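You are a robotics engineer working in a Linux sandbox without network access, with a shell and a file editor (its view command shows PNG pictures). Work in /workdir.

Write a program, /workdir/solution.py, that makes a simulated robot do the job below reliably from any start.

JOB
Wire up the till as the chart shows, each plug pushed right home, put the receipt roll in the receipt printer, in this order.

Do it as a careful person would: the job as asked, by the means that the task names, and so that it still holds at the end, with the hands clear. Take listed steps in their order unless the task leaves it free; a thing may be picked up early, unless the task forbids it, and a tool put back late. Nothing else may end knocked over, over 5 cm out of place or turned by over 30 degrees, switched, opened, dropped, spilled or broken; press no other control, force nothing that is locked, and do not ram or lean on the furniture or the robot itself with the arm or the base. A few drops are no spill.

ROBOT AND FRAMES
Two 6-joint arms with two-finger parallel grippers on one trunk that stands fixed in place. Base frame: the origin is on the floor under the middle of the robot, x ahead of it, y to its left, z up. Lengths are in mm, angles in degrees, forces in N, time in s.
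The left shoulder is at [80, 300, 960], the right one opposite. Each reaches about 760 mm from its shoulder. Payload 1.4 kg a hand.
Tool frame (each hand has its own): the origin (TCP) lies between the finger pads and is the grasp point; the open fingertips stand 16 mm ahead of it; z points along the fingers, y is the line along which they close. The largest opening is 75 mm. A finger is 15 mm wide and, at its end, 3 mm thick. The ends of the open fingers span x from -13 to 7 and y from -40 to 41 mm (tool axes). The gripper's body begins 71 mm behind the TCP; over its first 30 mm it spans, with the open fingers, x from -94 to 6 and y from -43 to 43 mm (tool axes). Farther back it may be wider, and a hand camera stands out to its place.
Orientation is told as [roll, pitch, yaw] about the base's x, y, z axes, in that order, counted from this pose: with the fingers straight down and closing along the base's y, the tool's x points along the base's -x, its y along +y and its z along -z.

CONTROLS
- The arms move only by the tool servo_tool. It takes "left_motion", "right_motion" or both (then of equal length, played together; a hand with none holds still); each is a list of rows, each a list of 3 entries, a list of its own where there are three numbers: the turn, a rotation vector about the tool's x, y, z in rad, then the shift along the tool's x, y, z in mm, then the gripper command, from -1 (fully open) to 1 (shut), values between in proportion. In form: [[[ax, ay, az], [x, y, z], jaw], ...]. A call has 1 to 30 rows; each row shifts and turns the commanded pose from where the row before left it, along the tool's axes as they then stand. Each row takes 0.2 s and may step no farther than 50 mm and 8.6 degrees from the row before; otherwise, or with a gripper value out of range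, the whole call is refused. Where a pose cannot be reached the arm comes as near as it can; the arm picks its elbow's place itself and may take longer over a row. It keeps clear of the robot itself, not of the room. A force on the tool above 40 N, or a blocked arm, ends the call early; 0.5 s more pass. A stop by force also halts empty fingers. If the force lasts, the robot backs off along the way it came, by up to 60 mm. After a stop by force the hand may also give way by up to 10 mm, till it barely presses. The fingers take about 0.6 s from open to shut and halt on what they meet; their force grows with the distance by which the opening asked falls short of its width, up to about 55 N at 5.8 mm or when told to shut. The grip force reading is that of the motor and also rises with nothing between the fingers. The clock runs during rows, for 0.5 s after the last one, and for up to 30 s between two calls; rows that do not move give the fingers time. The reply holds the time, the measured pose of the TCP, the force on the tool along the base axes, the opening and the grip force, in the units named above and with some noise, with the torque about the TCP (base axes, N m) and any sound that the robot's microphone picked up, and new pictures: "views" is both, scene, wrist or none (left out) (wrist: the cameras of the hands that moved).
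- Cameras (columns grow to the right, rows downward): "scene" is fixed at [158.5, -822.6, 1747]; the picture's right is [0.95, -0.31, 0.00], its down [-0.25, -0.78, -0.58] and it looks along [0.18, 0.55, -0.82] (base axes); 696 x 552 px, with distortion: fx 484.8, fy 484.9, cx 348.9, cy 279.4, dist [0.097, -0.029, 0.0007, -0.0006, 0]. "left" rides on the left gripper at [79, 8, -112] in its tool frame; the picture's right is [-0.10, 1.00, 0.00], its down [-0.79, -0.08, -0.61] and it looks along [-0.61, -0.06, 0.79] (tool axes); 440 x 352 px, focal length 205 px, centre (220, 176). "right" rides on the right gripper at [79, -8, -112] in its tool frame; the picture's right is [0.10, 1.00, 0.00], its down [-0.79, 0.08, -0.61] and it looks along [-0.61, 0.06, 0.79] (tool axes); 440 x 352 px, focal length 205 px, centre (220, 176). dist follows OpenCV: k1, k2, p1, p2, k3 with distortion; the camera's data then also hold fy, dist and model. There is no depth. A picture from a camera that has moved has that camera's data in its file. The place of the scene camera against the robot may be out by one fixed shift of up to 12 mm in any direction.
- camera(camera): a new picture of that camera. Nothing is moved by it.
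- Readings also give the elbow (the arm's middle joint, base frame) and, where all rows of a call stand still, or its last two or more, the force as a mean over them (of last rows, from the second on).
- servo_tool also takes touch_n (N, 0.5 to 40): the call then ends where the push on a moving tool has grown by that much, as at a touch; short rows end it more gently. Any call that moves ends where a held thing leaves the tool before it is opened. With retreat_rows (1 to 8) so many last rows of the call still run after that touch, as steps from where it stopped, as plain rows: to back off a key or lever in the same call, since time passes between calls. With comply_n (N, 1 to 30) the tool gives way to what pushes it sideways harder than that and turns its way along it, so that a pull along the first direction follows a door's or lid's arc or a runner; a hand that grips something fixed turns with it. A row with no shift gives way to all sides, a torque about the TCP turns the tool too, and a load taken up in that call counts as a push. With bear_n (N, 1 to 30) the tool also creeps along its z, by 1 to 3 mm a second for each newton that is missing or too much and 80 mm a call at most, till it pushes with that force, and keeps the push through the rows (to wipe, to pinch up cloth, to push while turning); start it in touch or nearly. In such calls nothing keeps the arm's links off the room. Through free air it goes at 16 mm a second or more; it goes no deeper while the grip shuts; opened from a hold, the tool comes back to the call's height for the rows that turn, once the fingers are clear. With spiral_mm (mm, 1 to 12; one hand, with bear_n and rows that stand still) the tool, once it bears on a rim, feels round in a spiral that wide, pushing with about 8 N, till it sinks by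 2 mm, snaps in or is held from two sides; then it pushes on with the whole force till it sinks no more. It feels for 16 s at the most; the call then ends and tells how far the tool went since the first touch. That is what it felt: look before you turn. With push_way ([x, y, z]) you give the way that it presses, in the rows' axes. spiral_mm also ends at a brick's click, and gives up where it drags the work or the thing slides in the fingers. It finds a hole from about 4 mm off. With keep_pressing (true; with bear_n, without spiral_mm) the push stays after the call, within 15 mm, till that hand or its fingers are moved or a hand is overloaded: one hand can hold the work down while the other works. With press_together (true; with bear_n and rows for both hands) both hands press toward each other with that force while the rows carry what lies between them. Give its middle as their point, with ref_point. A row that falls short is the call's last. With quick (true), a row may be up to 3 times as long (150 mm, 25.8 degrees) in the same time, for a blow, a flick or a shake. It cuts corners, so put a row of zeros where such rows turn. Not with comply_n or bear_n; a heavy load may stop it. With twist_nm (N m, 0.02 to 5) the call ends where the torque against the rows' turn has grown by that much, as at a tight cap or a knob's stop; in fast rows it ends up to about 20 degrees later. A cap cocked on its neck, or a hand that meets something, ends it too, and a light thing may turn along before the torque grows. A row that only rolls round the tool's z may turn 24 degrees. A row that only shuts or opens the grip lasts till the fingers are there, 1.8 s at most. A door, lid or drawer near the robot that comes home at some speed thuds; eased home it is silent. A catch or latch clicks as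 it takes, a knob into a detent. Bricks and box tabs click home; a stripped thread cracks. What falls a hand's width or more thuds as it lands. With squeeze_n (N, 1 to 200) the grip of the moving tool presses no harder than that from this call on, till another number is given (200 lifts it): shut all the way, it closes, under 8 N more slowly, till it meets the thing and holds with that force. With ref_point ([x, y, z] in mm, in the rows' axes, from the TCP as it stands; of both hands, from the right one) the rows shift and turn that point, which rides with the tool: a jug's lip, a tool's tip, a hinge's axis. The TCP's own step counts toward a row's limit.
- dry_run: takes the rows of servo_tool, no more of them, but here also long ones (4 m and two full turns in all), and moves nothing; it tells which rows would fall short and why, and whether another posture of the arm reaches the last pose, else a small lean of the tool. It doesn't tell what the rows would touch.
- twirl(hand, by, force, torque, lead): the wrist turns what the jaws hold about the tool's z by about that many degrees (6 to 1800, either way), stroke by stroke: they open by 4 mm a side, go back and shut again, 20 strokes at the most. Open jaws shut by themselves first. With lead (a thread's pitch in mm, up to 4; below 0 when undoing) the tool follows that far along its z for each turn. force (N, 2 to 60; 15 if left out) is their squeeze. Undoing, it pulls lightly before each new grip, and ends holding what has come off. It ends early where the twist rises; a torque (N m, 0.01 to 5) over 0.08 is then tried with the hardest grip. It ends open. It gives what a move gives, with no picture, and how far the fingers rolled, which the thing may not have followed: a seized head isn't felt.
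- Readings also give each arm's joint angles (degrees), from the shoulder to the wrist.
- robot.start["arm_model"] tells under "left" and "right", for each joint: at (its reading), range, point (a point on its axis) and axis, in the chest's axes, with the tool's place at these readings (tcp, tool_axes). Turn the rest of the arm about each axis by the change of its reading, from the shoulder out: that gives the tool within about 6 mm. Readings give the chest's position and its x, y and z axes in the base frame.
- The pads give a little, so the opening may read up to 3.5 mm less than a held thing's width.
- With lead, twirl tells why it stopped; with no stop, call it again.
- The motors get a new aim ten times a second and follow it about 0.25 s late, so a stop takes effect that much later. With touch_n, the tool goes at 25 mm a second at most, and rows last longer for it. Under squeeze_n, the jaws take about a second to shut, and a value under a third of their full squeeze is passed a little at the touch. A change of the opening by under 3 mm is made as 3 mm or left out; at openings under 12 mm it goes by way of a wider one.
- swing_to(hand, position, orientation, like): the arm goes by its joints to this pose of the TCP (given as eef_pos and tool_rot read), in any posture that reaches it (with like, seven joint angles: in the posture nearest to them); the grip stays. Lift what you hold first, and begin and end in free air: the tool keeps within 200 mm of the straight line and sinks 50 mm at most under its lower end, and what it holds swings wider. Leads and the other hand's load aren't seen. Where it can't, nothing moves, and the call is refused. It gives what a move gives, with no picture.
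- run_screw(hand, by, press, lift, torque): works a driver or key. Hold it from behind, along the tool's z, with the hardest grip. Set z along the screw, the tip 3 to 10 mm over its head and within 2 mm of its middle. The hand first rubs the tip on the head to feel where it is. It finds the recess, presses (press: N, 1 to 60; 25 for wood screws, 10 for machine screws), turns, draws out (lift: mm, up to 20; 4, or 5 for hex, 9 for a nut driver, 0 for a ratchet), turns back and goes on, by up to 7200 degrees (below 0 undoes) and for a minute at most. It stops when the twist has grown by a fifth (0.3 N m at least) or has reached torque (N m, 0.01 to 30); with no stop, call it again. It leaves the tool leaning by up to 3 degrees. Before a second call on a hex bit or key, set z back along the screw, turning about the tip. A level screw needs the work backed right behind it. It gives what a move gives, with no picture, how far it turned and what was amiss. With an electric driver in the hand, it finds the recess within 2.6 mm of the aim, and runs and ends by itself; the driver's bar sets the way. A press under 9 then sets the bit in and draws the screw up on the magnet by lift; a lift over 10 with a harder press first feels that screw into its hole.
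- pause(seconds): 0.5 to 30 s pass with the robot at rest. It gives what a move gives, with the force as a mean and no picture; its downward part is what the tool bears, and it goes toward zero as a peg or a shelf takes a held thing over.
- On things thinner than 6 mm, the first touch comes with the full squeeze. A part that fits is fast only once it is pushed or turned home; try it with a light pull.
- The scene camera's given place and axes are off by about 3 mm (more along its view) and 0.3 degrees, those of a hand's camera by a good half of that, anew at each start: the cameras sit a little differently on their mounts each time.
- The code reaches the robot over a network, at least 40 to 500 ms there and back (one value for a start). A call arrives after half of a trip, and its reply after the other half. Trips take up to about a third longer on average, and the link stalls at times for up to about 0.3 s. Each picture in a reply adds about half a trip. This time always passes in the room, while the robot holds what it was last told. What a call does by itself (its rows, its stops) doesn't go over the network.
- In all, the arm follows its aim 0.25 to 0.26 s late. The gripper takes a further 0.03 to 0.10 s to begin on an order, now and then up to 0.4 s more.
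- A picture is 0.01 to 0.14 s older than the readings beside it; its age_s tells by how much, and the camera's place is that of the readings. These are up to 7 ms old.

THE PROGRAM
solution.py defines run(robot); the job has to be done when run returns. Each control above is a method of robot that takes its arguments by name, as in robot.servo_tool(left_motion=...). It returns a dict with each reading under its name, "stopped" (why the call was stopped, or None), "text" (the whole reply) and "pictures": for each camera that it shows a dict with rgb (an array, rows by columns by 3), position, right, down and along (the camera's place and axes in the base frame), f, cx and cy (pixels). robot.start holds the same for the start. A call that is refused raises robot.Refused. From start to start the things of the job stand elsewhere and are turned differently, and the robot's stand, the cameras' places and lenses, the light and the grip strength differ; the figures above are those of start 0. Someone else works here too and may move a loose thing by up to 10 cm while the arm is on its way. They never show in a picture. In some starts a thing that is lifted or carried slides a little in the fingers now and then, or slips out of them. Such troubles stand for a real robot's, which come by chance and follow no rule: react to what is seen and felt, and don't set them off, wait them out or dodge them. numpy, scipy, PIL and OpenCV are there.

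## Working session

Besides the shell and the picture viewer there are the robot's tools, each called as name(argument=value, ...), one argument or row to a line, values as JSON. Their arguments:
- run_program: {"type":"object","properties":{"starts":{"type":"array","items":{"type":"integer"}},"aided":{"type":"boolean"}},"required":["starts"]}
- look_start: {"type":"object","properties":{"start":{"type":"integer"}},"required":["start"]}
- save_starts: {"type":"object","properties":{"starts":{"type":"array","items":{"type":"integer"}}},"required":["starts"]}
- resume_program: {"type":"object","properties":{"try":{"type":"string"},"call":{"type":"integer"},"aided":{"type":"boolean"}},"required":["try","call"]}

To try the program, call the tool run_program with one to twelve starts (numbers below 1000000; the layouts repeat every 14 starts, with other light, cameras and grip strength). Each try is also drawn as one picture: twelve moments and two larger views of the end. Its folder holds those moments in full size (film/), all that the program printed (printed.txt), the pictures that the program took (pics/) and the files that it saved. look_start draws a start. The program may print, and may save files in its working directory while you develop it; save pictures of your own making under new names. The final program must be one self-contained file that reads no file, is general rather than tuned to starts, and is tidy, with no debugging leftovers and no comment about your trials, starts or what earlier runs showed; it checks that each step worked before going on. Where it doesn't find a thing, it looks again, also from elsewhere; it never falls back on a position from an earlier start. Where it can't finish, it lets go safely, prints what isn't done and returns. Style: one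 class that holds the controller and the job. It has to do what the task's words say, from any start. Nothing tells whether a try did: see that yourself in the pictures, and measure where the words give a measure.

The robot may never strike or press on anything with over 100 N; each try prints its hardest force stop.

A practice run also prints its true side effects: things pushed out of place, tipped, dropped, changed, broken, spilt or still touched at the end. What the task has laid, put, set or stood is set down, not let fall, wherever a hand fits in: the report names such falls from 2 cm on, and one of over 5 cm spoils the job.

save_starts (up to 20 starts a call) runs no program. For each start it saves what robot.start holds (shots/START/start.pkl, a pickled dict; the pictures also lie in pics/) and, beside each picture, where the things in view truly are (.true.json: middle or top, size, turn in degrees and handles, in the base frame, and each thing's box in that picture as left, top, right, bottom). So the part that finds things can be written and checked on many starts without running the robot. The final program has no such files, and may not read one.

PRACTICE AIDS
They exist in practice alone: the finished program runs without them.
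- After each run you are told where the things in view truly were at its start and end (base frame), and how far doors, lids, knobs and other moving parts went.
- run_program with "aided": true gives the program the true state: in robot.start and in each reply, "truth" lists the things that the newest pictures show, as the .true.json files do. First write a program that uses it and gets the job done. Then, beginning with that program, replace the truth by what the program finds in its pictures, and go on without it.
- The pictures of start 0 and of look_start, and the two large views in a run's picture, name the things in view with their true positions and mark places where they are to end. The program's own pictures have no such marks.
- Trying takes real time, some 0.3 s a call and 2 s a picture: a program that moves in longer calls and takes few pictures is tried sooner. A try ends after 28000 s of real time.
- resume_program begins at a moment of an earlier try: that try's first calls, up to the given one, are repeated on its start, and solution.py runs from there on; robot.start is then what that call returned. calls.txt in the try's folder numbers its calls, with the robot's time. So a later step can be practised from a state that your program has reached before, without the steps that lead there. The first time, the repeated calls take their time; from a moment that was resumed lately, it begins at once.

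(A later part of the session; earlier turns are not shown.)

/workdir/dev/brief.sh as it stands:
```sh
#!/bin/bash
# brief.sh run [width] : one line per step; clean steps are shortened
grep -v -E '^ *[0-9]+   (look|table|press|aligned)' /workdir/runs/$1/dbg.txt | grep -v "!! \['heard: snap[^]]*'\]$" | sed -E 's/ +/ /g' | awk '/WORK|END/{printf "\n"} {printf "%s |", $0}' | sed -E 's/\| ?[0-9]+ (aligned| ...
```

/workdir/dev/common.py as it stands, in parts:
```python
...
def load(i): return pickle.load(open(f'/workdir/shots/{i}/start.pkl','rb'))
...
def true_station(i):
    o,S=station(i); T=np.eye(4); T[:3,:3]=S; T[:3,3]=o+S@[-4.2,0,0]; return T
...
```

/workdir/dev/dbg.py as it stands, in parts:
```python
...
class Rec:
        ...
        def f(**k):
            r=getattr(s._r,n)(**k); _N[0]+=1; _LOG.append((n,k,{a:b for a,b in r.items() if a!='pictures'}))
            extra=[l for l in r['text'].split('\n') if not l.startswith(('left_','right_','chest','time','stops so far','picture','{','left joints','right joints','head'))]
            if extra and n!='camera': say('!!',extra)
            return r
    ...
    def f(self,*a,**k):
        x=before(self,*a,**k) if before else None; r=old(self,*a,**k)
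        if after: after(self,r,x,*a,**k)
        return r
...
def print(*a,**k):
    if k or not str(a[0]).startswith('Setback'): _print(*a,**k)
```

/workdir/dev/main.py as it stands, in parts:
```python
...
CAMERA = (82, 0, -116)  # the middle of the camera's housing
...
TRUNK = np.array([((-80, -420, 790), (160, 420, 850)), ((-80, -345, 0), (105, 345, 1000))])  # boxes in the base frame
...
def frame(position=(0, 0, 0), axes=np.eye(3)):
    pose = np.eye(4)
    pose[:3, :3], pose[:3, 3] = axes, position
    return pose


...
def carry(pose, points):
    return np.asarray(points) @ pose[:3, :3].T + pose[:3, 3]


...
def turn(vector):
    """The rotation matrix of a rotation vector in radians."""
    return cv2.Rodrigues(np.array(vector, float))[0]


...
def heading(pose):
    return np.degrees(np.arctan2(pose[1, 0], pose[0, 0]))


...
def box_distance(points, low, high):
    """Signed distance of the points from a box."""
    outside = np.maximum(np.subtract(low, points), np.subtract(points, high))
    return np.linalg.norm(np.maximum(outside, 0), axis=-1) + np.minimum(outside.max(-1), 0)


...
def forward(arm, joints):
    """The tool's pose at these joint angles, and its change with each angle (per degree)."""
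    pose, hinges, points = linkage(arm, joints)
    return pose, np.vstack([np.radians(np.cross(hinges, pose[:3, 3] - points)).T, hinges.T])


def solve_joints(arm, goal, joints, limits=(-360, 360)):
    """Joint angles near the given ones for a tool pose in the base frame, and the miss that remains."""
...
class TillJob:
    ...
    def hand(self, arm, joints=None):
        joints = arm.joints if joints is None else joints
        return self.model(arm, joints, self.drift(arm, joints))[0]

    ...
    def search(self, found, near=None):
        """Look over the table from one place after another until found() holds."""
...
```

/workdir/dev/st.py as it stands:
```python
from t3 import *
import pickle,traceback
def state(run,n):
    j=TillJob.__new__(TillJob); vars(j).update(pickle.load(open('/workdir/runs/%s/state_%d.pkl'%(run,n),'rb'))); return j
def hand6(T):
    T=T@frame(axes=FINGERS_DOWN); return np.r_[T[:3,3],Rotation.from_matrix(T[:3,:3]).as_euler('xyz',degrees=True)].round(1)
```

run_program(
  starts=[9,23],
  aided=true,
)

```text
start 9: the program ran to its end; ended at 2598 s after 871 calls; force stops 6, the hardest at 61 N; side effects: none; picture: runs/026_start9/film.png
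truly, at the start (base frame, mm): white lead middle [303.0, 418.0, 744.0]; white plug middle [393.0, 269.0, 746.0], turned -146.0 degrees; white plug middle [222.0, 572.0, 746.0], turned 30.0 degrees; yellow lead middle [284.0, 453.0, 743.0]; yellow plug middle [433.0, 362.0, 747.0], turned -122.0 degrees; yellow plug middle [136.0, 546.0, 747.0], turned 55.0 degrees; red lead middle [571.0, 170.0, 743.0]; red plug middle [447.0, 295.0, 747.0], turned 45.0 degrees; red plug middle [694.0, 46.0, 747.0], turned -135.0 degrees; green lead middle [472.0, 138.0, 743.0]; green plug middle [339.0, 250.0, 745.0], turned 50.0 degrees; green plug middle [605.0, 27.0, 745.0], turned -130.0 degrees; blue lead middle [573.0, 72.0, 743.0]; blue plug middle [471.0, 214.0, 745.0], turned 34.0 degrees; blue plug middle [664.0, -74.0, 745.0], turned -146.0 degrees; receipt roll middle [159.0, 619.0, 769.0], turned 45.0 degrees
truly, at the end (base frame, mm): white lead middle [390.0, 277.0, 782.0]; white plug middle [409.0, 409.0, 843.0], turned -44.0 degrees; white plug middle [462.0, 133.0, 746.0], turned -148.0 degrees; yellow lead middle [319.0, 384.0, 794.0]; yellow plug middle [446.0, 375.0, 843.0], turned -45.0 degrees; yellow plug middle [318.0, 503.0, 780.0], turned -45.0 degrees; red lead middle [428.0, 260.0, 795.0]; red plug middle [481.0, 340.0, 843.0], turned -45.0 degrees; red plug middle [523.0, 297.0, 780.0], turned -45.0 degrees; green lead middle [512.0, 77.0, 741.0]; green plug middle [625.0, 193.0, 780.0], turned -45.0 degrees; blue lead middle [522.0, 129.0, 788.0]; blue plug middle [550.0, 268.0, 843.0], turned -45.0 degrees; blue plug middle [615.0, 7.0, 745.0], turned -112.0 degrees; receipt roll middle [159.0, 619.0, 769.0], turned 45.0 degrees; receipt printer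 top [368.0, 552.0, 780.0], turned -45.0 degrees
Not done: no plug is home in the power supply socket; no plug is home in the till CARDS socket; no plug is home in the scanner socket; the roll is not in the printer.

start 23: the program ran to its end; ended at 3336 s after 1135 calls; force stops 16, the hardest at 66 N; side effects: till lead white a on the floor; till lead white b on the floor; picture: runs/026_start23/film.png
truly, at the start (base frame, mm): white lead middle [303.0, 418.0, 744.0]; white plug middle [393.0, 269.0, 746.0], turned -146.0 degrees; white plug middle [222.0, 572.0, 746.0], turned 30.0 degrees; yellow lead middle [284.0, 453.0, 743.0]; yellow plug middle [433.0, 362.0, 747.0], turned -122.0 degrees; yellow plug middle [136.0, 546.0, 747.0], turned 55.0 degrees; red lead middle [571.0, 170.0, 743.0]; red plug middle [447.0, 295.0, 747.0], turned 45.0 degrees; red plug middle [694.0, 46.0, 747.0], turned -135.0 degrees; green lead middle [472.0, 138.0, 743.0]; green plug middle [339.0, 250.0, 745.0], turned 50.0 degrees; green plug middle [605.0, 27.0, 745.0], turned -130.0 degrees; blue lead middle [573.0, 72.0, 743.0]; blue plug middle [471.0, 214.0, 745.0], turned 34.0 degrees; blue plug middle [664.0, -74.0, 745.0], turned -146.0 degrees; receipt roll middle [159.0, 619.0, 769.0], turned 45.0 degrees
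truly, at the end (base frame, mm): white lead middle [284.0, 12.0, 3.0]; white plug middle [377.0, -120.0, 8.0], turned -121.0 degrees; white plug middle [317.0, 149.0, 6.0], turned -46.0 degrees; yellow lead middle [319.0, 384.0, 796.0]; yellow plug middle [446.0, 375.0, 843.0], turned -45.0 degrees; yellow plug middle [318.0, 502.0, 780.0], turned -45.0 degrees; red lead middle [442.0, 248.0, 793.0]; red plug middle [481.0, 340.0, 843.0], turned -45.0 degrees; red plug middle [523.0, 297.0, 779.0], turned -45.0 degrees; green lead middle [500.0, 199.0, 797.0]; green plug middle [624.0, 194.0, 780.0], turned -47.0 degrees; green plug middle [515.0, 303.0, 843.0], turned -45.0 degrees; blue lead middle [593.0, 100.0, 743.0]; blue plug middle [449.0, 115.0, 745.0], turned 131.0 degrees; blue plug middle [677.0, -33.0, 745.0], turned -161.0 degrees; receipt roll middle [159.0, 619.0, 769.0], turned 45.0 degrees
Not done: no plug is home in the power supply socket; no plug is home in the till POWER socket; no plug is home in the scanner socket; no plug is home in the till SCANNER socket; the roll is not in the printer.
```

```bash
cd /workdir; dev/brief.sh 026_start9 250 | head -48
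```

```text
 20 printer : l yellow (-102 303 7/101) (t20 l0 k0 r22 s-13 u0) w14.9 28 LAY (-135 -121 7/-75) [421, 0, -40, 0] HOME |
 48 PRINTER : l yellow (-131 -125 6/-64)  w14.9 HOME 73 SHIFT None None 73 SHIFT (-195 4 6/-105) 0 75 SHIFT None None 75 SHIFT (-195 2 6/-106) 0 |
 75 power supply : l white (-136 2 6/-76) (t20 l0 k20 r22 s0 u0) w12.0 |
 90 power supply : l white (-194 8 6/-104) (t43 l0 k0 r22 s-7 u0) 91 !! ["left : row 10 (row 10: the arm would meet the robot's body; short by 3.0 mm and 6.0 degrees)"] 92 SB the arm was stopped (out of reach) |
 92 power supply : l white (-194 8 6/-104)  93 !! ["left : row 2 (row 2: the arm would meet the robot's body; short by 2.0 mm and 4.0 degrees)"] 94 SB the arm was stopped (out of reach) |
 94 power supply : l white (-194 8 6/-104) (t43 l0 k0 r12 s-3 u0) 95 !! ["left : row 2 (row 2: the arm would meet the robot's body; short by 2.0 mm and 4.0 degrees)"] 96 SB the arm was stopped (out of reach) |
 96 power supply : l white (-194 8 6/-104) (t43 l0 k0 r22 s-7 u0) 97 !! ["left : row 2 (row 2: the arm would meet the robot's body; short by 2.0 mm and 5.0 degrees)"] 98 SB the arm was stopped (out of reach) |
 98 power supply : l white (-194 8 6/-104) (t43 l0 k0 r22 s1 u0) 99 !! ["left : row 2 (row 2: the arm would meet the robot's body; short by 1.0 mm and 4.0 degrees)"] 100 SB the arm was stopped (out of reach) |
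 100 power supply : l white (-194 8 6/-104) (t43 l0 k0 r22 s-7 u0) 108 !! ['stopped in row 1 (left hand): the force on the tool passed its limit at 40 N (the readings are from after the stop); the commanded pose is now the measured one'] w12.0 110 LA
 121 power supply : l white (-79 256 7/0) (t43 l0 k-12 r22 s-3 u0) 129 !! ['stopped in row 1 (left hand): the force on the tool passed its limit at 40 N (the readings are from after the stop); the commanded pose is now the measured one'] w12.0 131 LA
 143 power supply : l white (-103 311 7/7) (t43 l0 k0 r12 s-7 u0) 146 !! ["left : row 1 (row 1: the arm would meet the robot's body; short by 11.0 mm and 4.0 degrees)"] 147 SB the arm was stopped (out of reach) |
 147 power supply : l white (-106 310 8/7)  148 !! ["left : row 6 (row 6: the arm would meet the robot's body; short by 9.0 mm and 1.0 degrees)"] 149 SB the arm was stopped (out of reach) |
 149 power supply : l white (-106 310 8/7)  152 !! ["left : row 1 (row 1: the arm would meet the robot's body; short by 14.0 mm and 5.0 degrees)"] 153 !! ["stopped (left hand): the arm was blocked (hand on the robot's body); the commanded pose is now
 153 power supply : l white (-110 309 7/8) (t35 l0 k0 r22 s-7 u0) 156 !! ["left : row 1 (row 1: the arm would meet the robot's body; short by 10.0 mm and 1.0 degrees)"] 157 SB the arm was stopped (out of reach) |
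 157 power supply : l white (-107 310 8/7) (t43 l0 k0 r12 s-3 u0) 160 !! ["left : row 1 (row 1: the arm would meet the robot's body; short by 9.0 mm and 3.0 degrees)"] 161 SB the arm was stopped (out of reach) |
 161 power supply : l white (-101 311 10/8)P-5 (t43 l0 k0 r22 s-7 u0) 164 !! ["left : row 1 (row 1: the arm would meet the robot's body; short by 16.0 mm and 5.0 degrees)"] 165 SB the arm was stopped (out of reach) |
 165 POWER : l white (-97 311 9/7)  168 !! ["left : row 1 (row 1: the arm would meet the robot's body; short by 5.0 mm and 2.0 degrees)"] 169 SB the arm was stopped (out of reach) |
 169 POWER : l white (-96 311 8/7) (t43 l0 k0 r22 s-7 u0) 172 !! ["left : row 1 (row 1: the arm would meet the robot's body; short by 7.0 mm and 3.0 degrees)"] 173 SB the arm was stopped (out of reach) |
 173 POWER : l white (-96 311 8/8) (t43 l0 k-12 r22 s-3 u0) w12.0 183 LAY (-110 -265 6/-75) [421, 0, -40, 0] HOME |
 202 drawer : l red (-69 -463 5/-87) (t48.5 l0 k0 r22 s-7 u0) w14.9 213 LAY (-110 -374 7/-75) [421, 0, -40, -50] HOME |
 233 DRAWER : l red (-77 -385 7/-48)  w14.9 HOME 259 SHIFT (-173 -381 6/-84) 0 |
 259 card reader : l green (-148 -411 5/-84) (t35 l0 k0 r22 s0 u6.05) w16.1 276 SHIFT (-195 -354 6/-82) 0 |
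 276 card reader : l green (-176 -384 6/-82) (t20 l0 k0 r22 s0 u6.05) w15.8 |
 293 card reader : l green (-195 -360 5/-82) (t43 l0 k12 r22 s-3 u0) w15.8 302 LAY (-166 -439 6/-75) [396, 0, -40, -50] HOME 324 SHIFT None None |
 324 CARDS : l green (-16 -305 40/0)  w16.1 338 !! ['heard: pop'] 338 LAY (-166 -439 6/-75) [396, 0, -40, -50] HOME 370 SHIFT (-195 -462 6/-97) 0 |
 370 CARDS : l green (-177 -432 6/-67) (t35 l-10 k20 r22 s0 u6.05) 379 SB lies on another face than it seemed to 381 SHIFT None None |
 381 CARDS : l green (-16 -305 40/0)  w16.1 395 !! ['heard: pop'] 395 LAY (-135 -54 6/75) [400, 0, -20, -45] 395 LAY (-150 -62 6/75) [400, 0, -20, -45] 395 LAY (-166 -71 6/75) [400, 0, -20, -45] 395 LAY (-110 -40 6/75) [400, 0, -20, -45] 395 LAY (-13
 429 CARDS : l green (-164 -488 6/-47) (t43 l0 k-12 r22 s-7 u0) 433 SB is not where it was 433 SHIFT None None |
 433 CARDS : l green (-16 -305 40/0)  w16.1 447 !! ['heard: pop'] 447 LAY (-166 -439 6/-75) [396, 0, -40, -50] HOME |
 480 CARDS : l green (-176 -435 6/-66) (t48.5 l0 k0 r22 s-3 u0) 491 SB lies on another face than it seemed to 493 SHIFT None None |
 493 CARDS : l green (-16 -305 40/0)  w16.1 507 !! ['heard: pop'] 507 LAY (-150 -62 6/75) [400, 0, -20, -45] 507 LAY (-166 -71 6/75) [400, 0, -20, -45] 507 LAY (-135 -54 6/75) [400, 0, -20, -45] 507 LAY (-166 -121 6/75) [400, 0, -20, -45] 507 LAY (-1
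 542 CARDS : l green (-181 -476 6/-62)  544 SB lies tipped 544 SHIFT (-195 -501 6/-121) 145.00 |
 544 CARDS : r green (-181 -471 7/-61)R88 (t0 l34 k-20 r22 s0 u0) 548 SB has moved 548 SHIFT None None |
 548 CARDS : l green (-16 -305 40/0) (t48.5 l0 k0 r22 s-3 u0) w16.1 564 !! ['heard: pop'] 564 LAY (-150 -448 6/-75) [396, 0, -40, -50] M HOME |
 611 CARDS : l green (-143 -448 6/-52) (t43 l0 k0 r12 s-3 u0) 620 SB lies on another face than it seemed to 622 SHIFT None None |
 622 CARDS : l green (-16 -305 40/0) (t43 l0 k0 r22 s-7 u0) w16.1 635 !! ['heard: pop'] 635 LAY (-166 -439 6/-75) [396, 0, -40, -50] HOME |
 667 CARDS : l green (-223 -434 6/-79) (t43 l0 k0 r12 s-3 u0) 676 SB lies on another face than it seemed to 678 SHIFT (-195 -500 6/-132) 145.00 |
 678 CARDS : r green (-225 -440 9/-72)R90 (t0 l-10 k160 r12 s0 u9.35) 682 SB has moved |
 682 scanner : l blue (-124 -506 4/-72) (t48.5 l0 k0 r22 s-10 u0) 690 !! ['stopped in row 8 (left hand): the force on the tool passed its limit at 40 N (the readings are from after the stop); the commanded pose is now the measured one'] 690 SB the ar
 692 scanner : l blue (-124 -508 6/-69) (t48.5 l-9 k0 r22 s-10 u0) 703 SB the fingers missed |
 707 scanner : l blue (-125 -505 5/-67) (t48.5 l0 k0 r22 s-7 u0) 718 SB the fingers missed |
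 722 scanner : l blue (-124 -505 5/-69) (t48.5 l0 k0 r22 s-7 u0) 733 SB the fingers missed |
 737 scanner : l blue (-124 -506 4/-69) (t48.5 l0 k0 r12 s-7 u0) w15.8 746 SB there is no free way 752 SHIFT (-193 -489 6/-76) 0 |
 752 scanner : r blue (-143 -519 5/-76) (t35 l34 k-20 r12 s0 u0) 755 SB has moved 755 SHIFT (-181 -435 6/-76) 0 |
 755 scanner : r blue (-131 -525 5/-76) (t35 l34 k-20 r12 s0 u0) 764 SB the fingers missed 768 SHIFT (-133 -426 6/-36) 0 |
 768 scanner : r blue (-133 -516 6/-66) (t35 l34 k-20 r12 s0 u6.05) 777 SB the fingers missed 781 SHIFT (-177 -485 6/-59) 0 |
 781 scanner : r blue (-127 -515 6/-59) (t35 l34 k-20 r12 s0 u0) 791 SB the fingers missed |
```

```bash
cd /workdir/dev; cat > body.py <<'E'
from st import *
import re,sys
j=None
for run in sys.argv[1:]:
    import glob
    j=state(run,int(glob.glob('../runs/%s/state_*'%run)[0].split('_')[-1][:-4])); L=j.arms[0]
    LOG=pickle.load(open('../runs/%s/log.pkl'%run,'rb')); n=0; last=[]
    for i,(name,k,r) in enumerate(LOG):
        if name=='servo_tool' and "robot's body" in r['text'] and 'left_motion' in k:
            d=next(x[1] for x in LOG[i:] if x[0]=='drive')
            if len(k['left_motion'])==30 and d['rows']>27: continue
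            pose=forward(L,d['a0'])[0]; ds=[]; cams=[]
            for rot,sh,_ in k['left_motion']:
                pose=pose@frame(sh,turn(rot)); c=carry(pose,CAMERA); cams.append(c); ds.append(box_distance(c,TRUNK[:,0],TRUNK[:,1]).min())
            m=re.search(r'row (\d+): the arm would meet.*short by ([0-9.]+) mm and ([0-9.]+)',r['text'])
            if m: a=int(m[1])-1; print(run[-2:],d['n'],'row',a+1,m[2],m[3],cams[a].round(),np.round(ds[max(0,a-1):a+2]))
E
OMP_NUM_THREADS=1 python body.py 026_start9 026_start23 | head -40; sed -n '/^ 100 WORK/,/^ 143 WORK/p' ../runs/026_start9/dbg.txt | grep -v table | cut -c1-210 | head -30
```

```text
t9 92 row 10 3.0 6.0 [142. 311. 965.] [39. 37. 36.]
t9 94 row 2 2.0 4.0 [145. 308. 967.] [44. 40. 39.]
t9 96 row 2 2.0 4.0 [145. 311. 967.] [44. 40. 39.]
t9 98 row 2 2.0 5.0 [145. 314. 966.] [44. 40. 39.]
t9 100 row 2 1.0 4.0 [146. 316. 966.] [44. 41. 40.]
t9 147 row 1 11.0 4.0 [ -2. 445. 854.] [25. 30.]
t9 149 row 6 9.0 1.0 [ -5. 450. 856.] [41. 31. 31.]
t9 153 row 1 14.0 5.0 [  3. 442. 853.] [23. 28.]
t9 157 row 1 10.0 1.0 [  2. 448. 859.] [29. 34.]
t9 161 row 1 9.0 3.0 [  2. 447. 856.] [27. 33.]
t9 165 row 1 16.0 5.0 [  3. 445. 855.] [25. 32.]
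t9 169 row 1 5.0 2.0 [  8. 451. 854.] [31. 38.]
t9 173 row 1 7.0 3.0 [  5. 449. 854.] [29. 34.]
23 118 row 12 3.0 1.0 [208. 294. 884.] [63. 59. 58.]
23 120 row 2 22.0 3.0 [201. 308. 870.] [61. 46. 41.]
23 122 row 2 13.0 5.0 [208. 297. 870.] [61. 53. 53.]
23 124 row 2 11.0 4.0 [211. 298. 870.] [62. 55. 55.]
 100 WORK power supply : l white (-194 8 6 / -104) (t43 l0 k0 r22 s-7 u0)
 102   look l marks 3 [-190.9 41.9 83.4 -1.0 -42.3 -103.2] corr [-0.1 0.2 -0.6]
 105   look l marks 3 [-193.3 15.7 35.0 -0.1 -43.0 -104.2] corr [0.3 -0.0 0.1]
 108 !! ['stopped in row 1 (left hand): the force on the tool passed its limit at 40 N (the readings are from after the stop); the commanded pose is now the measured one']
 110   picked w 12.00 prior [10.7 -0.0 -11.2 -0.0 -3.3 0.0]
 110 LAY (-166 1 6 / -75) [400, 0, -20, -25]
 110 LAY (-135 -16 6 / -75) [400, 0, -20, 0]
 115 !! ["stopped in row 5 (left hand): the force on the tool passed its limit at 57 N (the readings are from after the stop) (hand on the robot's body); the commanded pose is now the measured one"]
 115 SETBACK power supply : the arm was stopped (stopped in row 5 (left hand): the force on the tool passed its limit at 57 N (the readings are from after the stop) (hand on the robot's body); the commanded pos
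 121   look l marks 1 [-112.7 241.7 165.1 -1.1 -0.8 -0.3] corr [1.1 -0.6 0.9]
 121 WORK power supply : l white (-79 256 7 / 0) (t43 l0 k-12 r22 s-3 u0)
 123   look l marks 3 [-106.8 256.9 83.6 -1.7 -43.5 -10.6] corr [-0.4 -2.9 -1.2]
 126   look l marks 1 [-89.2 255.7 36.2 -0.8 -43.6 -12.1] corr [-0.9 -1.2 -0.6]
 129 !! ['stopped in row 1 (left hand): the force on the tool passed its limit at 40 N (the readings are from after the stop); the commanded pose is now the measured one']
 131   picked w 12.00 prior [6.5 -0.0 -10.2 0.0 -2.8 -0.0]
 131 LAY (-166 1 6 / -75) [400, 0, -20, -25]
 131 LAY (-150 -8 6 / -75) [400, 0, -20, -25]
 136 !! ["stopped in row 9 (left hand): the force on the tool passed its limit at 61 N (the readings are from after the stop) (hand on the robot's body); the commanded pose is now the measured one"]
 136 SETBACK power supply : the arm was stopped (stopped in row 9 (left hand): the force on the tool passed its limit at 61 N (the readings are from after the stop) (hand on the robot's body); the commanded pos
 137 !! ["stopped in row 4 (left hand): the force on the tool passed its limit at 53 N (the readings are from after the stop) (hand on the robot's body); the commanded pose is now the measured one"]
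 143   look l marks 2 [-121.1 307.2 160.5 -0.8 0.9 -1.0] corr [-0.3 0.2 0.2]
 143 WORK power supply : l white (-103 311 7 / 7) (t43 l0 k0 r12 s-7 u0)
```

```bash
cd /workdir; dev/brief.sh 026_start23 220 | sed -E 's/!! \[.left : row [0-9]+ \(row [0-9]+: the arm would meet the robot.s body[^]]*\]/BODY/g; s/!! \[.stopped in row [0-9]+ \(left hand\): the force[^]]*\]/FORCE/g' | cut -c1-170 | head -24
```

```text
 20 printer : l yellow (-102 299 7/101) (t20 l0 k0 r22 s-13 u0) w15.0 28 LAY (-135 -121 7/-75) [421, 0, -40, 0] HOME |
 48 PRINTER : l yellow (-114 -122 6/-65) (t43 l0 k12 r22 s-3 u0) w15.0 HOME 71 SHIFT None None 71 SHIFT (-195 24 6/-109) 0 73 SHIFT None None 73 SHIFT (-195 24 6/-109) 0 
 73 power supply : l white (-155 24 6/-79) (t0 l0 k0 r22 s0 u0) w12.0 |
 87 power supply : l white (-195 25 6/-104) (t43 l0 k-12 r22 s1 u0) 89 SB lies tipped |
 89 power supply : l white (-199 22 5/-108)R-18 (t43 l-9 k0 r22 s-3 u0) 91 SB lies tipped |
 91 power supply : l white (-199 19 4/-107) (t43 l0 k-12 r22 s1 u0) w12.0 100 LAY (-166 1 6/-75) [400, 0, -20, -25] 100 LAY (-135 -16 6/-75) [400, 0, -20, 0] 105 !! ["sto
 113 power supply : l white (-213 21 6/9) (t20 l18 k0 r22 s0 u0) 114 !! ['heard: thud, thud, thud'] 116 SB the white slipped out of the fingers 117 !! ["left : row 12 (ro
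 124 power supply : l white (-147 -27 6/-10) (t43 l0 k12 r22 s-3 u0) 128 SB is not where it was 150 SB no white plug is within reach 168 SB no white plug is within reach 
 528 drawer : l red (-71 -458 7/-90) (t48.5 l0 k0 r22 s-10 u0) 539 SB the fingers missed |
 543 drawer : l red (-70 -462 5/-88) (t48.5 l0 k0 r22 s-7 u0) w14.7 553 LAY (-110 -374 7/-75) [421, 0, -40, -50] HOME |
 572 DRAWER : l red (-94 -416 7/-73)  w15.0 HOME 598 SHIFT (-173 -380 6/-84) 0 |
 598 card reader : l green (-148 -410 5/-84) (t35 l0 k0 r22 s0 u6.05) w15.7 |
 615 card reader : l green (-175 -380 6/-81)  w15.7 625 LAY (-135 -54 6/75) [400, 0, -20, -45] 625 LAY (-166 -71 6/75) [400, 0, -20, -45] 625 LAY (-150 -62 6/75) [400, 0,
 643 card reader : l green (-117 -409 6/-65) (t35 l0 k0 r22 s0 u6.05) 653 SB lies on another face than it seemed to 655 SHIFT None None |
 655 card reader : l green (-16 -150 103/0) (t48.5 l0 k0 r22 s-3 u0) w16.2 666 !! ['heard: pop'] 666 LAY (-166 -384 6/-75) [421, 0, -40, -25] HOME |
 694 card reader : l green (-152 -380 6/-79) (t48.5 l0 k0 r22 s1 u0) w15.8 707 SB sits askew in the fingers |
 714 card reader : l green (-177 -382 5/-103)  w15.8 HOME 742 SHIFT (-160 -485 6/-53) 0 |
 742 scanner : r blue (-160 -545 6/-83) (t35 l34 k-20 r12 s0 u0) 752 SB the fingers missed 756 SHIFT None None 756 SHIFT (-195 -242 6/-168) 0 |
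 756 scanner : l blue (-109 -182 5/72) (t20 l0 k180 r22 s0 u0) w16.0 770 !! ['heard: pop'] out inf 0.21 out inf 0.20 out inf 0.30 |
 790 CARDS : l green (-113 -161 6/49) (t35 l0 k-12 r12 s-7 u0) w16.0 HOME |
 819 scanner : l blue (-139 -497 5/-110) (t48.5 l9 k0 r12 s-7 u0) 822 !! ['stopped in row 5 (left hand): the force on the tool passed its limit at 40 N (the readings are 
 826 scanner : l blue (-138 -499 7/-111) (t48.5 l9 k12 r22 s-3 u0) 837 SB the fingers missed |
 841 scanner : l blue (-139 -497 6/-110) (t48.5 l9 k0 r22 s-10 u0) 848 !! ['stopped in row 6 (left hand): the force on the tool passed its limit at 40 N (the readings are
```

```bash
cd /workdir/dev; cat > body2.py <<'E'
from st import *
import re,sys,glob
for run in sys.argv[1:]:
    j=state(run,max(int(f.split('_')[-1][:-4]) for f in glob.glob('../runs/%s/state_*'%run))); L=j.arms[0]
    print(run,'offsets',j.errors[L.errors].round(1),'till',j.till[:3,3].round(),heading(j.till).round(1))
    LOG=pickle.load(open('../runs/%s/log.pkl'%run,'rb'))
    for i,(name,k,r) in enumerate(LOG):
        if name=='servo_tool' and 'left_motion' in k and r['stopped']:
            d=next(x[1] for x in LOG[i:] if x[0]=='drive'); q=d['q']
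            pose=forward(L,d['a0'])[0]; row=int(re.search(r'row (\d+)',r['stopped'])[1]) if 'row' in r['stopped'] else 99
            for rot,sh,_ in k['left_motion'][:max(row-1,1)]: pose=pose@frame(sh,turn(rot))
            qc=solve_joints(L,pose,q)[0]
            print(d['n'],'BODY' if 'body' in r['stopped'] else re.sub(r'.*\): ','',r['stopped'])[:22],qc.round().astype(int),'cam',carry(pose,CAMERA).round().astype(int),'tcp',hand6(j.hand(L,qc)).round().astype(int),'F',np.round(r['left_force']).astype(int))
E
OMP_NUM_THREADS=1 python body2.py 026_start9 026_start23 | cut -c1-170 | head -24
```

```text
026_start9 offsets [-1.3  0.8 -1.5  7.5  2.   2.   0.3 -0.1 -3.1  1.6  1.2  1.9  0.6  0.3 -0.1] till [395. 432. 743.] 47.2
108 the force on the tool  [-24  11 165  -7  45 -83] cam [196 419 783] tcp [-200   19    8   -2  -43 -104] F [-1  1  4]
115 BODY [-70  -6 163 -24  72 -20] cam [ 90 461 841] tcp [-64 235  67   0 -42   0] F [2 4 0]
129 the force on the tool  [-84  15 163 -34  56 -45] cam [ 33 483 785] tcp [-92 259   8  -1 -42 -13] F [-2 -1  4]
136 BODY [-70   3 164 -34  73 -19] cam [ 92 462 820] tcp [-61 240  45   0 -43   2] F [2 4 1]
137 BODY [-83   5 164 -33  64 -29] cam [ 46 473 813] tcp [-84 279  38   0 -43   2] F [1 2 2]
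690 the force on the tool  [28 83 31 10 91  1] cam [556  33 771] tcp [-127 -499    9    0  -49  -69] F [14 -7 -4]
026_start23 offsets [-0.7  1.3 -1.4  7.   1.7  1.9  0.1 -0.1 -2.1 -0.6 -2.2  0.7  0.4  0.2  0.1] till [397. 426. 742.] 46.5
105 BODY [-70   3 164 -33  72 -20] cam [ 93 465 821] tcp [-58 239  46  -1 -43   0] F [1 2 1]
106 BODY [-74  -3 160 -15  62 -33] cam [ 72 470 838] tcp [-77 226  58  -5 -40  -9] F [ 0  4 -1]
107 BODY [-79   0 161 -22  64 -26] cam [ 65 468 830] tcp [-77 254  52  -6 -41   3] F [2 3 1]
108 BODY [-76  -2 159 -13  59 -32] cam [ 69 470 837] tcp [-77 230  59  -9 -40  -4] F [1 2 2]
109 BODY [-80   0 161 -22  64 -26] cam [ 62 468 830] tcp [-78 261  51  -6 -40   5] F [0 2 4]
822 the force on the tool  [ 24  82  25  23  64 -37] cam [611 101 808] tcp [-137 -485   39   12  -47 -119] F [-10   5   3]
823 the force on the tool  [ 23  80  27  21  63 -37] cam [620 108 817] tcp [-128 -487   52   14  -49 -121] F [-6  3  0]
824 the arm was blocked; t [ 23  78  31  18  63 -38] cam [621 111 817] tcp [-124 -487   53   15  -49 -122] F [ 9 -4 -1]
848 the force on the tool  [ 23  85  24  20  62 -39] cam [624 108 784] tcp [-129 -487   18   14  -48 -124] F [-6  3  0]
884 the force on the tool  [ 24  83  23  25  61 -41] cam [621 108 809] tcp [-137 -483   41   13  -48 -125] F [14 -6 -4]
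893 the force on the tool  [ 26  84  27  14  71 -29] cam [603  81 783] tcp [-139 -500   18   14  -48 -113] F [ 1 -1 -2]
987 the force on the tool  [ 26  80  29  18  68 -32] cam [603  89 808] tcp [-141 -492   41   13  -48 -116] F [13 -6 -3]
1026 the force on the tool  [ 26  85  25  16  70 -30] cam [606  82 786] tcp [-140 -500   21   14  -48 -114] F [-4  2 -1]
1066 the force on the tool  [ 26  84  29  14  66 -35] cam [610  87 778] tcp [-145 -496   13   14  -48 -120] F [12 -5  0]
1075 the force on the tool  [ 25  84  29  15  66 -35] cam [611  90 777] tcp [-141 -495   12   14  -48 -120] F [ 4 -1 -4]
1111 the force on the tool  [ 26  84  23  21  71 -29] cam [599  83 801] tcp [-140 -495   33   12  -47 -111] F [-4  1  1]
```

```bash
cd /workdir/dev; cat > body3.py <<'E'
from st import *
import re,sys,glob
T=true_station(9)
for run in sys.argv[1:]:
    j=state(run,max(int(f.split('_')[-1][:-4]) for f in glob.glob('../runs/%s/state_*'%run))); L=j.arms[0]
    LOG=pickle.load(open('../runs/%s/log.pkl'%run,'rb')); near=[]
    for i,(name,k,r) in enumerate(LOG):
        if name=='servo_tool' and 'left_motion' in k and r['stopped'] and 'body' in r['stopped']:
            d=next(x[1] for x in LOG[i:] if x[0]=='drive'); q=d['q']
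            pose=forward(L,d['a0'])[0]; row=int(re.search(r'row (\d+)',r['stopped'])[1]) if 'row' in r['stopped'] else 99
            for rot,sh,_ in k['left_motion'][:max(row-1,1)]: pose=pose@frame(sh,turn(rot))
            qc=solve_joints(L,pose,q)[0]
            print(d['n'],'true cam',carry(T@j.hand(L,qc),CAMERA).round(),'after stop',carry(T@j.hand(L,q),CAMERA).round())
        if name=='drive' and k['arm']=='left':
            c=carry(T@j.hand(L,k['q']),CAMERA); near.append((box_distance(c,(-80,-420,790),(160,420,850)).round(),k['n'],c.round().tolist()))
    print(sorted(near)[:8])
for f in sorted(glob.glob('../runs/02[346]*/log.pkl'),key=lambda f:int(f.split('start')[1].split('/')[0])%14):
    st=sorted(glob.glob(f[:-7]+'state_*'),key=lambda s:int(s.split('_')[-1][:-4]))
    if st:
        s=pickle.load(open(st[-1],'rb')); n=int(f.split('start')[1].split('/')[0]); Tt=true_station(n%14)
        print(n,n%14,s['errors'][6:12].round(1),s['errors'][21:27].round(1),(s['till']-Tt)[:3,3].round(),round(heading(s['till'])-heading(Tt),1))
E
OMP_NUM_THREADS=1 python body3.py 026_start9 026_start23 | cut -c1-400
```

```text
115 true cam [111. 445. 837.] after stop [115. 420. 872.]
136 true cam [113. 447. 815.] after stop [101. 444. 868.]
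137 true cam [ 69. 457. 807.] after stop [100. 445. 868.]
[(np.float64(22.0), 115, [115.0, 420.0, 872.0]), (np.float64(22.0), 150, [25.0, 425.0, 871.0]), (np.float64(22.0), 151, [25.0, 425.0, 871.0]), (np.float64(23.0), 144, [18.0, 428.0, 872.0]), (np.float64(23.0), 145, [18.0, 428.0, 872.0]), (np.float64(23.0), 149, [24.0, 426.0, 872.0]), (np.float64(23.0), 153, [25.0, 426.0, 872.0]), (np.float64(23.0), 162, [25.0, 426.0, 872.0])]
105 true cam [112. 452. 815.] after stop [118. 435. 871.]
106 true cam [ 90. 455. 835.] after stop [116. 436. 871.]
107 true cam [ 86. 453. 826.] after stop [114. 437. 871.]
108 true cam [ 88. 455. 834.] after stop [113. 438. 870.]
109 true cam [ 83. 454. 826.] after stop [112. 438. 870.]
[(np.float64(26.0), 105, [118.0, 435.0, 871.0]), (np.float64(26.0), 106, [116.0, 436.0, 871.0]), (np.float64(27.0), 107, [114.0, 437.0, 871.0]), (np.float64(27.0), 108, [113.0, 438.0, 870.0]), (np.float64(27.0), 109, [112.0, 438.0, 870.0]), (np.float64(29.0), 104, [121.0, 425.0, 879.0]), (np.float64(43.0), 90, [190.0, 450.0, 857.0]), (np.float64(43.0), 91, [190.0, 450.0, 857.0])]
154 0 [ 2.1  0.5 -0.5 -2.8  0.7 -2.2] [-1.1  0.1  0.1  1.2  2.7  0.9] [ -0. -17.  -1.] -1.8
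168 0 [ 2.2  0.6 -1.  -2.2  0.4 -1.9] [-1.1 -0.3  0.7  0.8  2.7  1. ] [ -2. -18.  -0.] -1.9
155 1 [-0.  -0.   0.2 -3.3 -1.8 -1.5] [-1.  -0.2  0.3 -1.2 -0.8  0.9] [ 6. -5. -0.] -0.8
157 3 [-0.7  0.4  0.3  0.7  0.3 -0.1] [ 0.5 -0.3  0.7 -1.3  0.3  1. ] [-2.  5. -2.] 0.7
173 5 [-0.8  0.3  0.4  1.3 -0.8 -1.1] [-0.1  0.5  0.1  1.3  0.2  4.4] [-7.  2. -1.] 0.1
159 5 [-0.7  0.2  0.6  1.2 -0.7 -1. ] [0.  0.4 0.1 1.3 0.3 4.5] [-7.  2. -1.] 0.2
160 6 [ 1.3  0.2  0.2 -1.  -1.1 -2.5] [-2.4  0.3  1.2  2.3 -1.1  4.6] [ -9. -12.  -1.] -1.9
161 7 [-0.3  0.3  0.1 -0.7  0.9 -1. ] [ 0.1 -0.4  0.8 -1.8 -0.9 -4.4] [ 1.  2. -2.] 0.3
176 8 [-1.3  0.6 -0.1  1.3 -2.2 -1. ] [ 0.4 -0.5  0.5 -0.   0.2 -0.2] [-6.  2. -0.] 0.6
162 8 [-1.4  0.1  0.2  1.4 -2.4 -1.3] [ 0.5 -0.8  0.7  0.4  0.5  0.2] [-7.  1. -0.] 0.4
9 9 [-1.3  0.8 -1.5  7.5  2.   2. ] [ 1.5 -1.2  0.7  0.6 -0.5  4.4] [-26.  10.   3.] 2.2
23 9 [-0.7  1.3 -1.4  7.   1.7  1.9] [ 0.6 -0.7  0.2  0.8 -1.1  3.7] [-24.   5.   2.] 1.5
164 10 [ 3.1  0.4 -0.4 -1.3  1.3  0. ] [-2.1 -0.4  1.6  3.2  1.1 -2.6] [-12. -23.  -2.] -2.6
165 11 [-1.  -0.3  1.   0.6 -0.5  3.8] [ 0.1 -0.2  0.2  0.2 -1.  -0.7] [-6.  4. -1.] 0.6
167 13 [-0.4  0.4  0.1  0.4  0.5 -3.4] [ 0.7 -0.3  0.4 -0.9  1.4  3.1] [-1.  2. -1.] 0.1
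```

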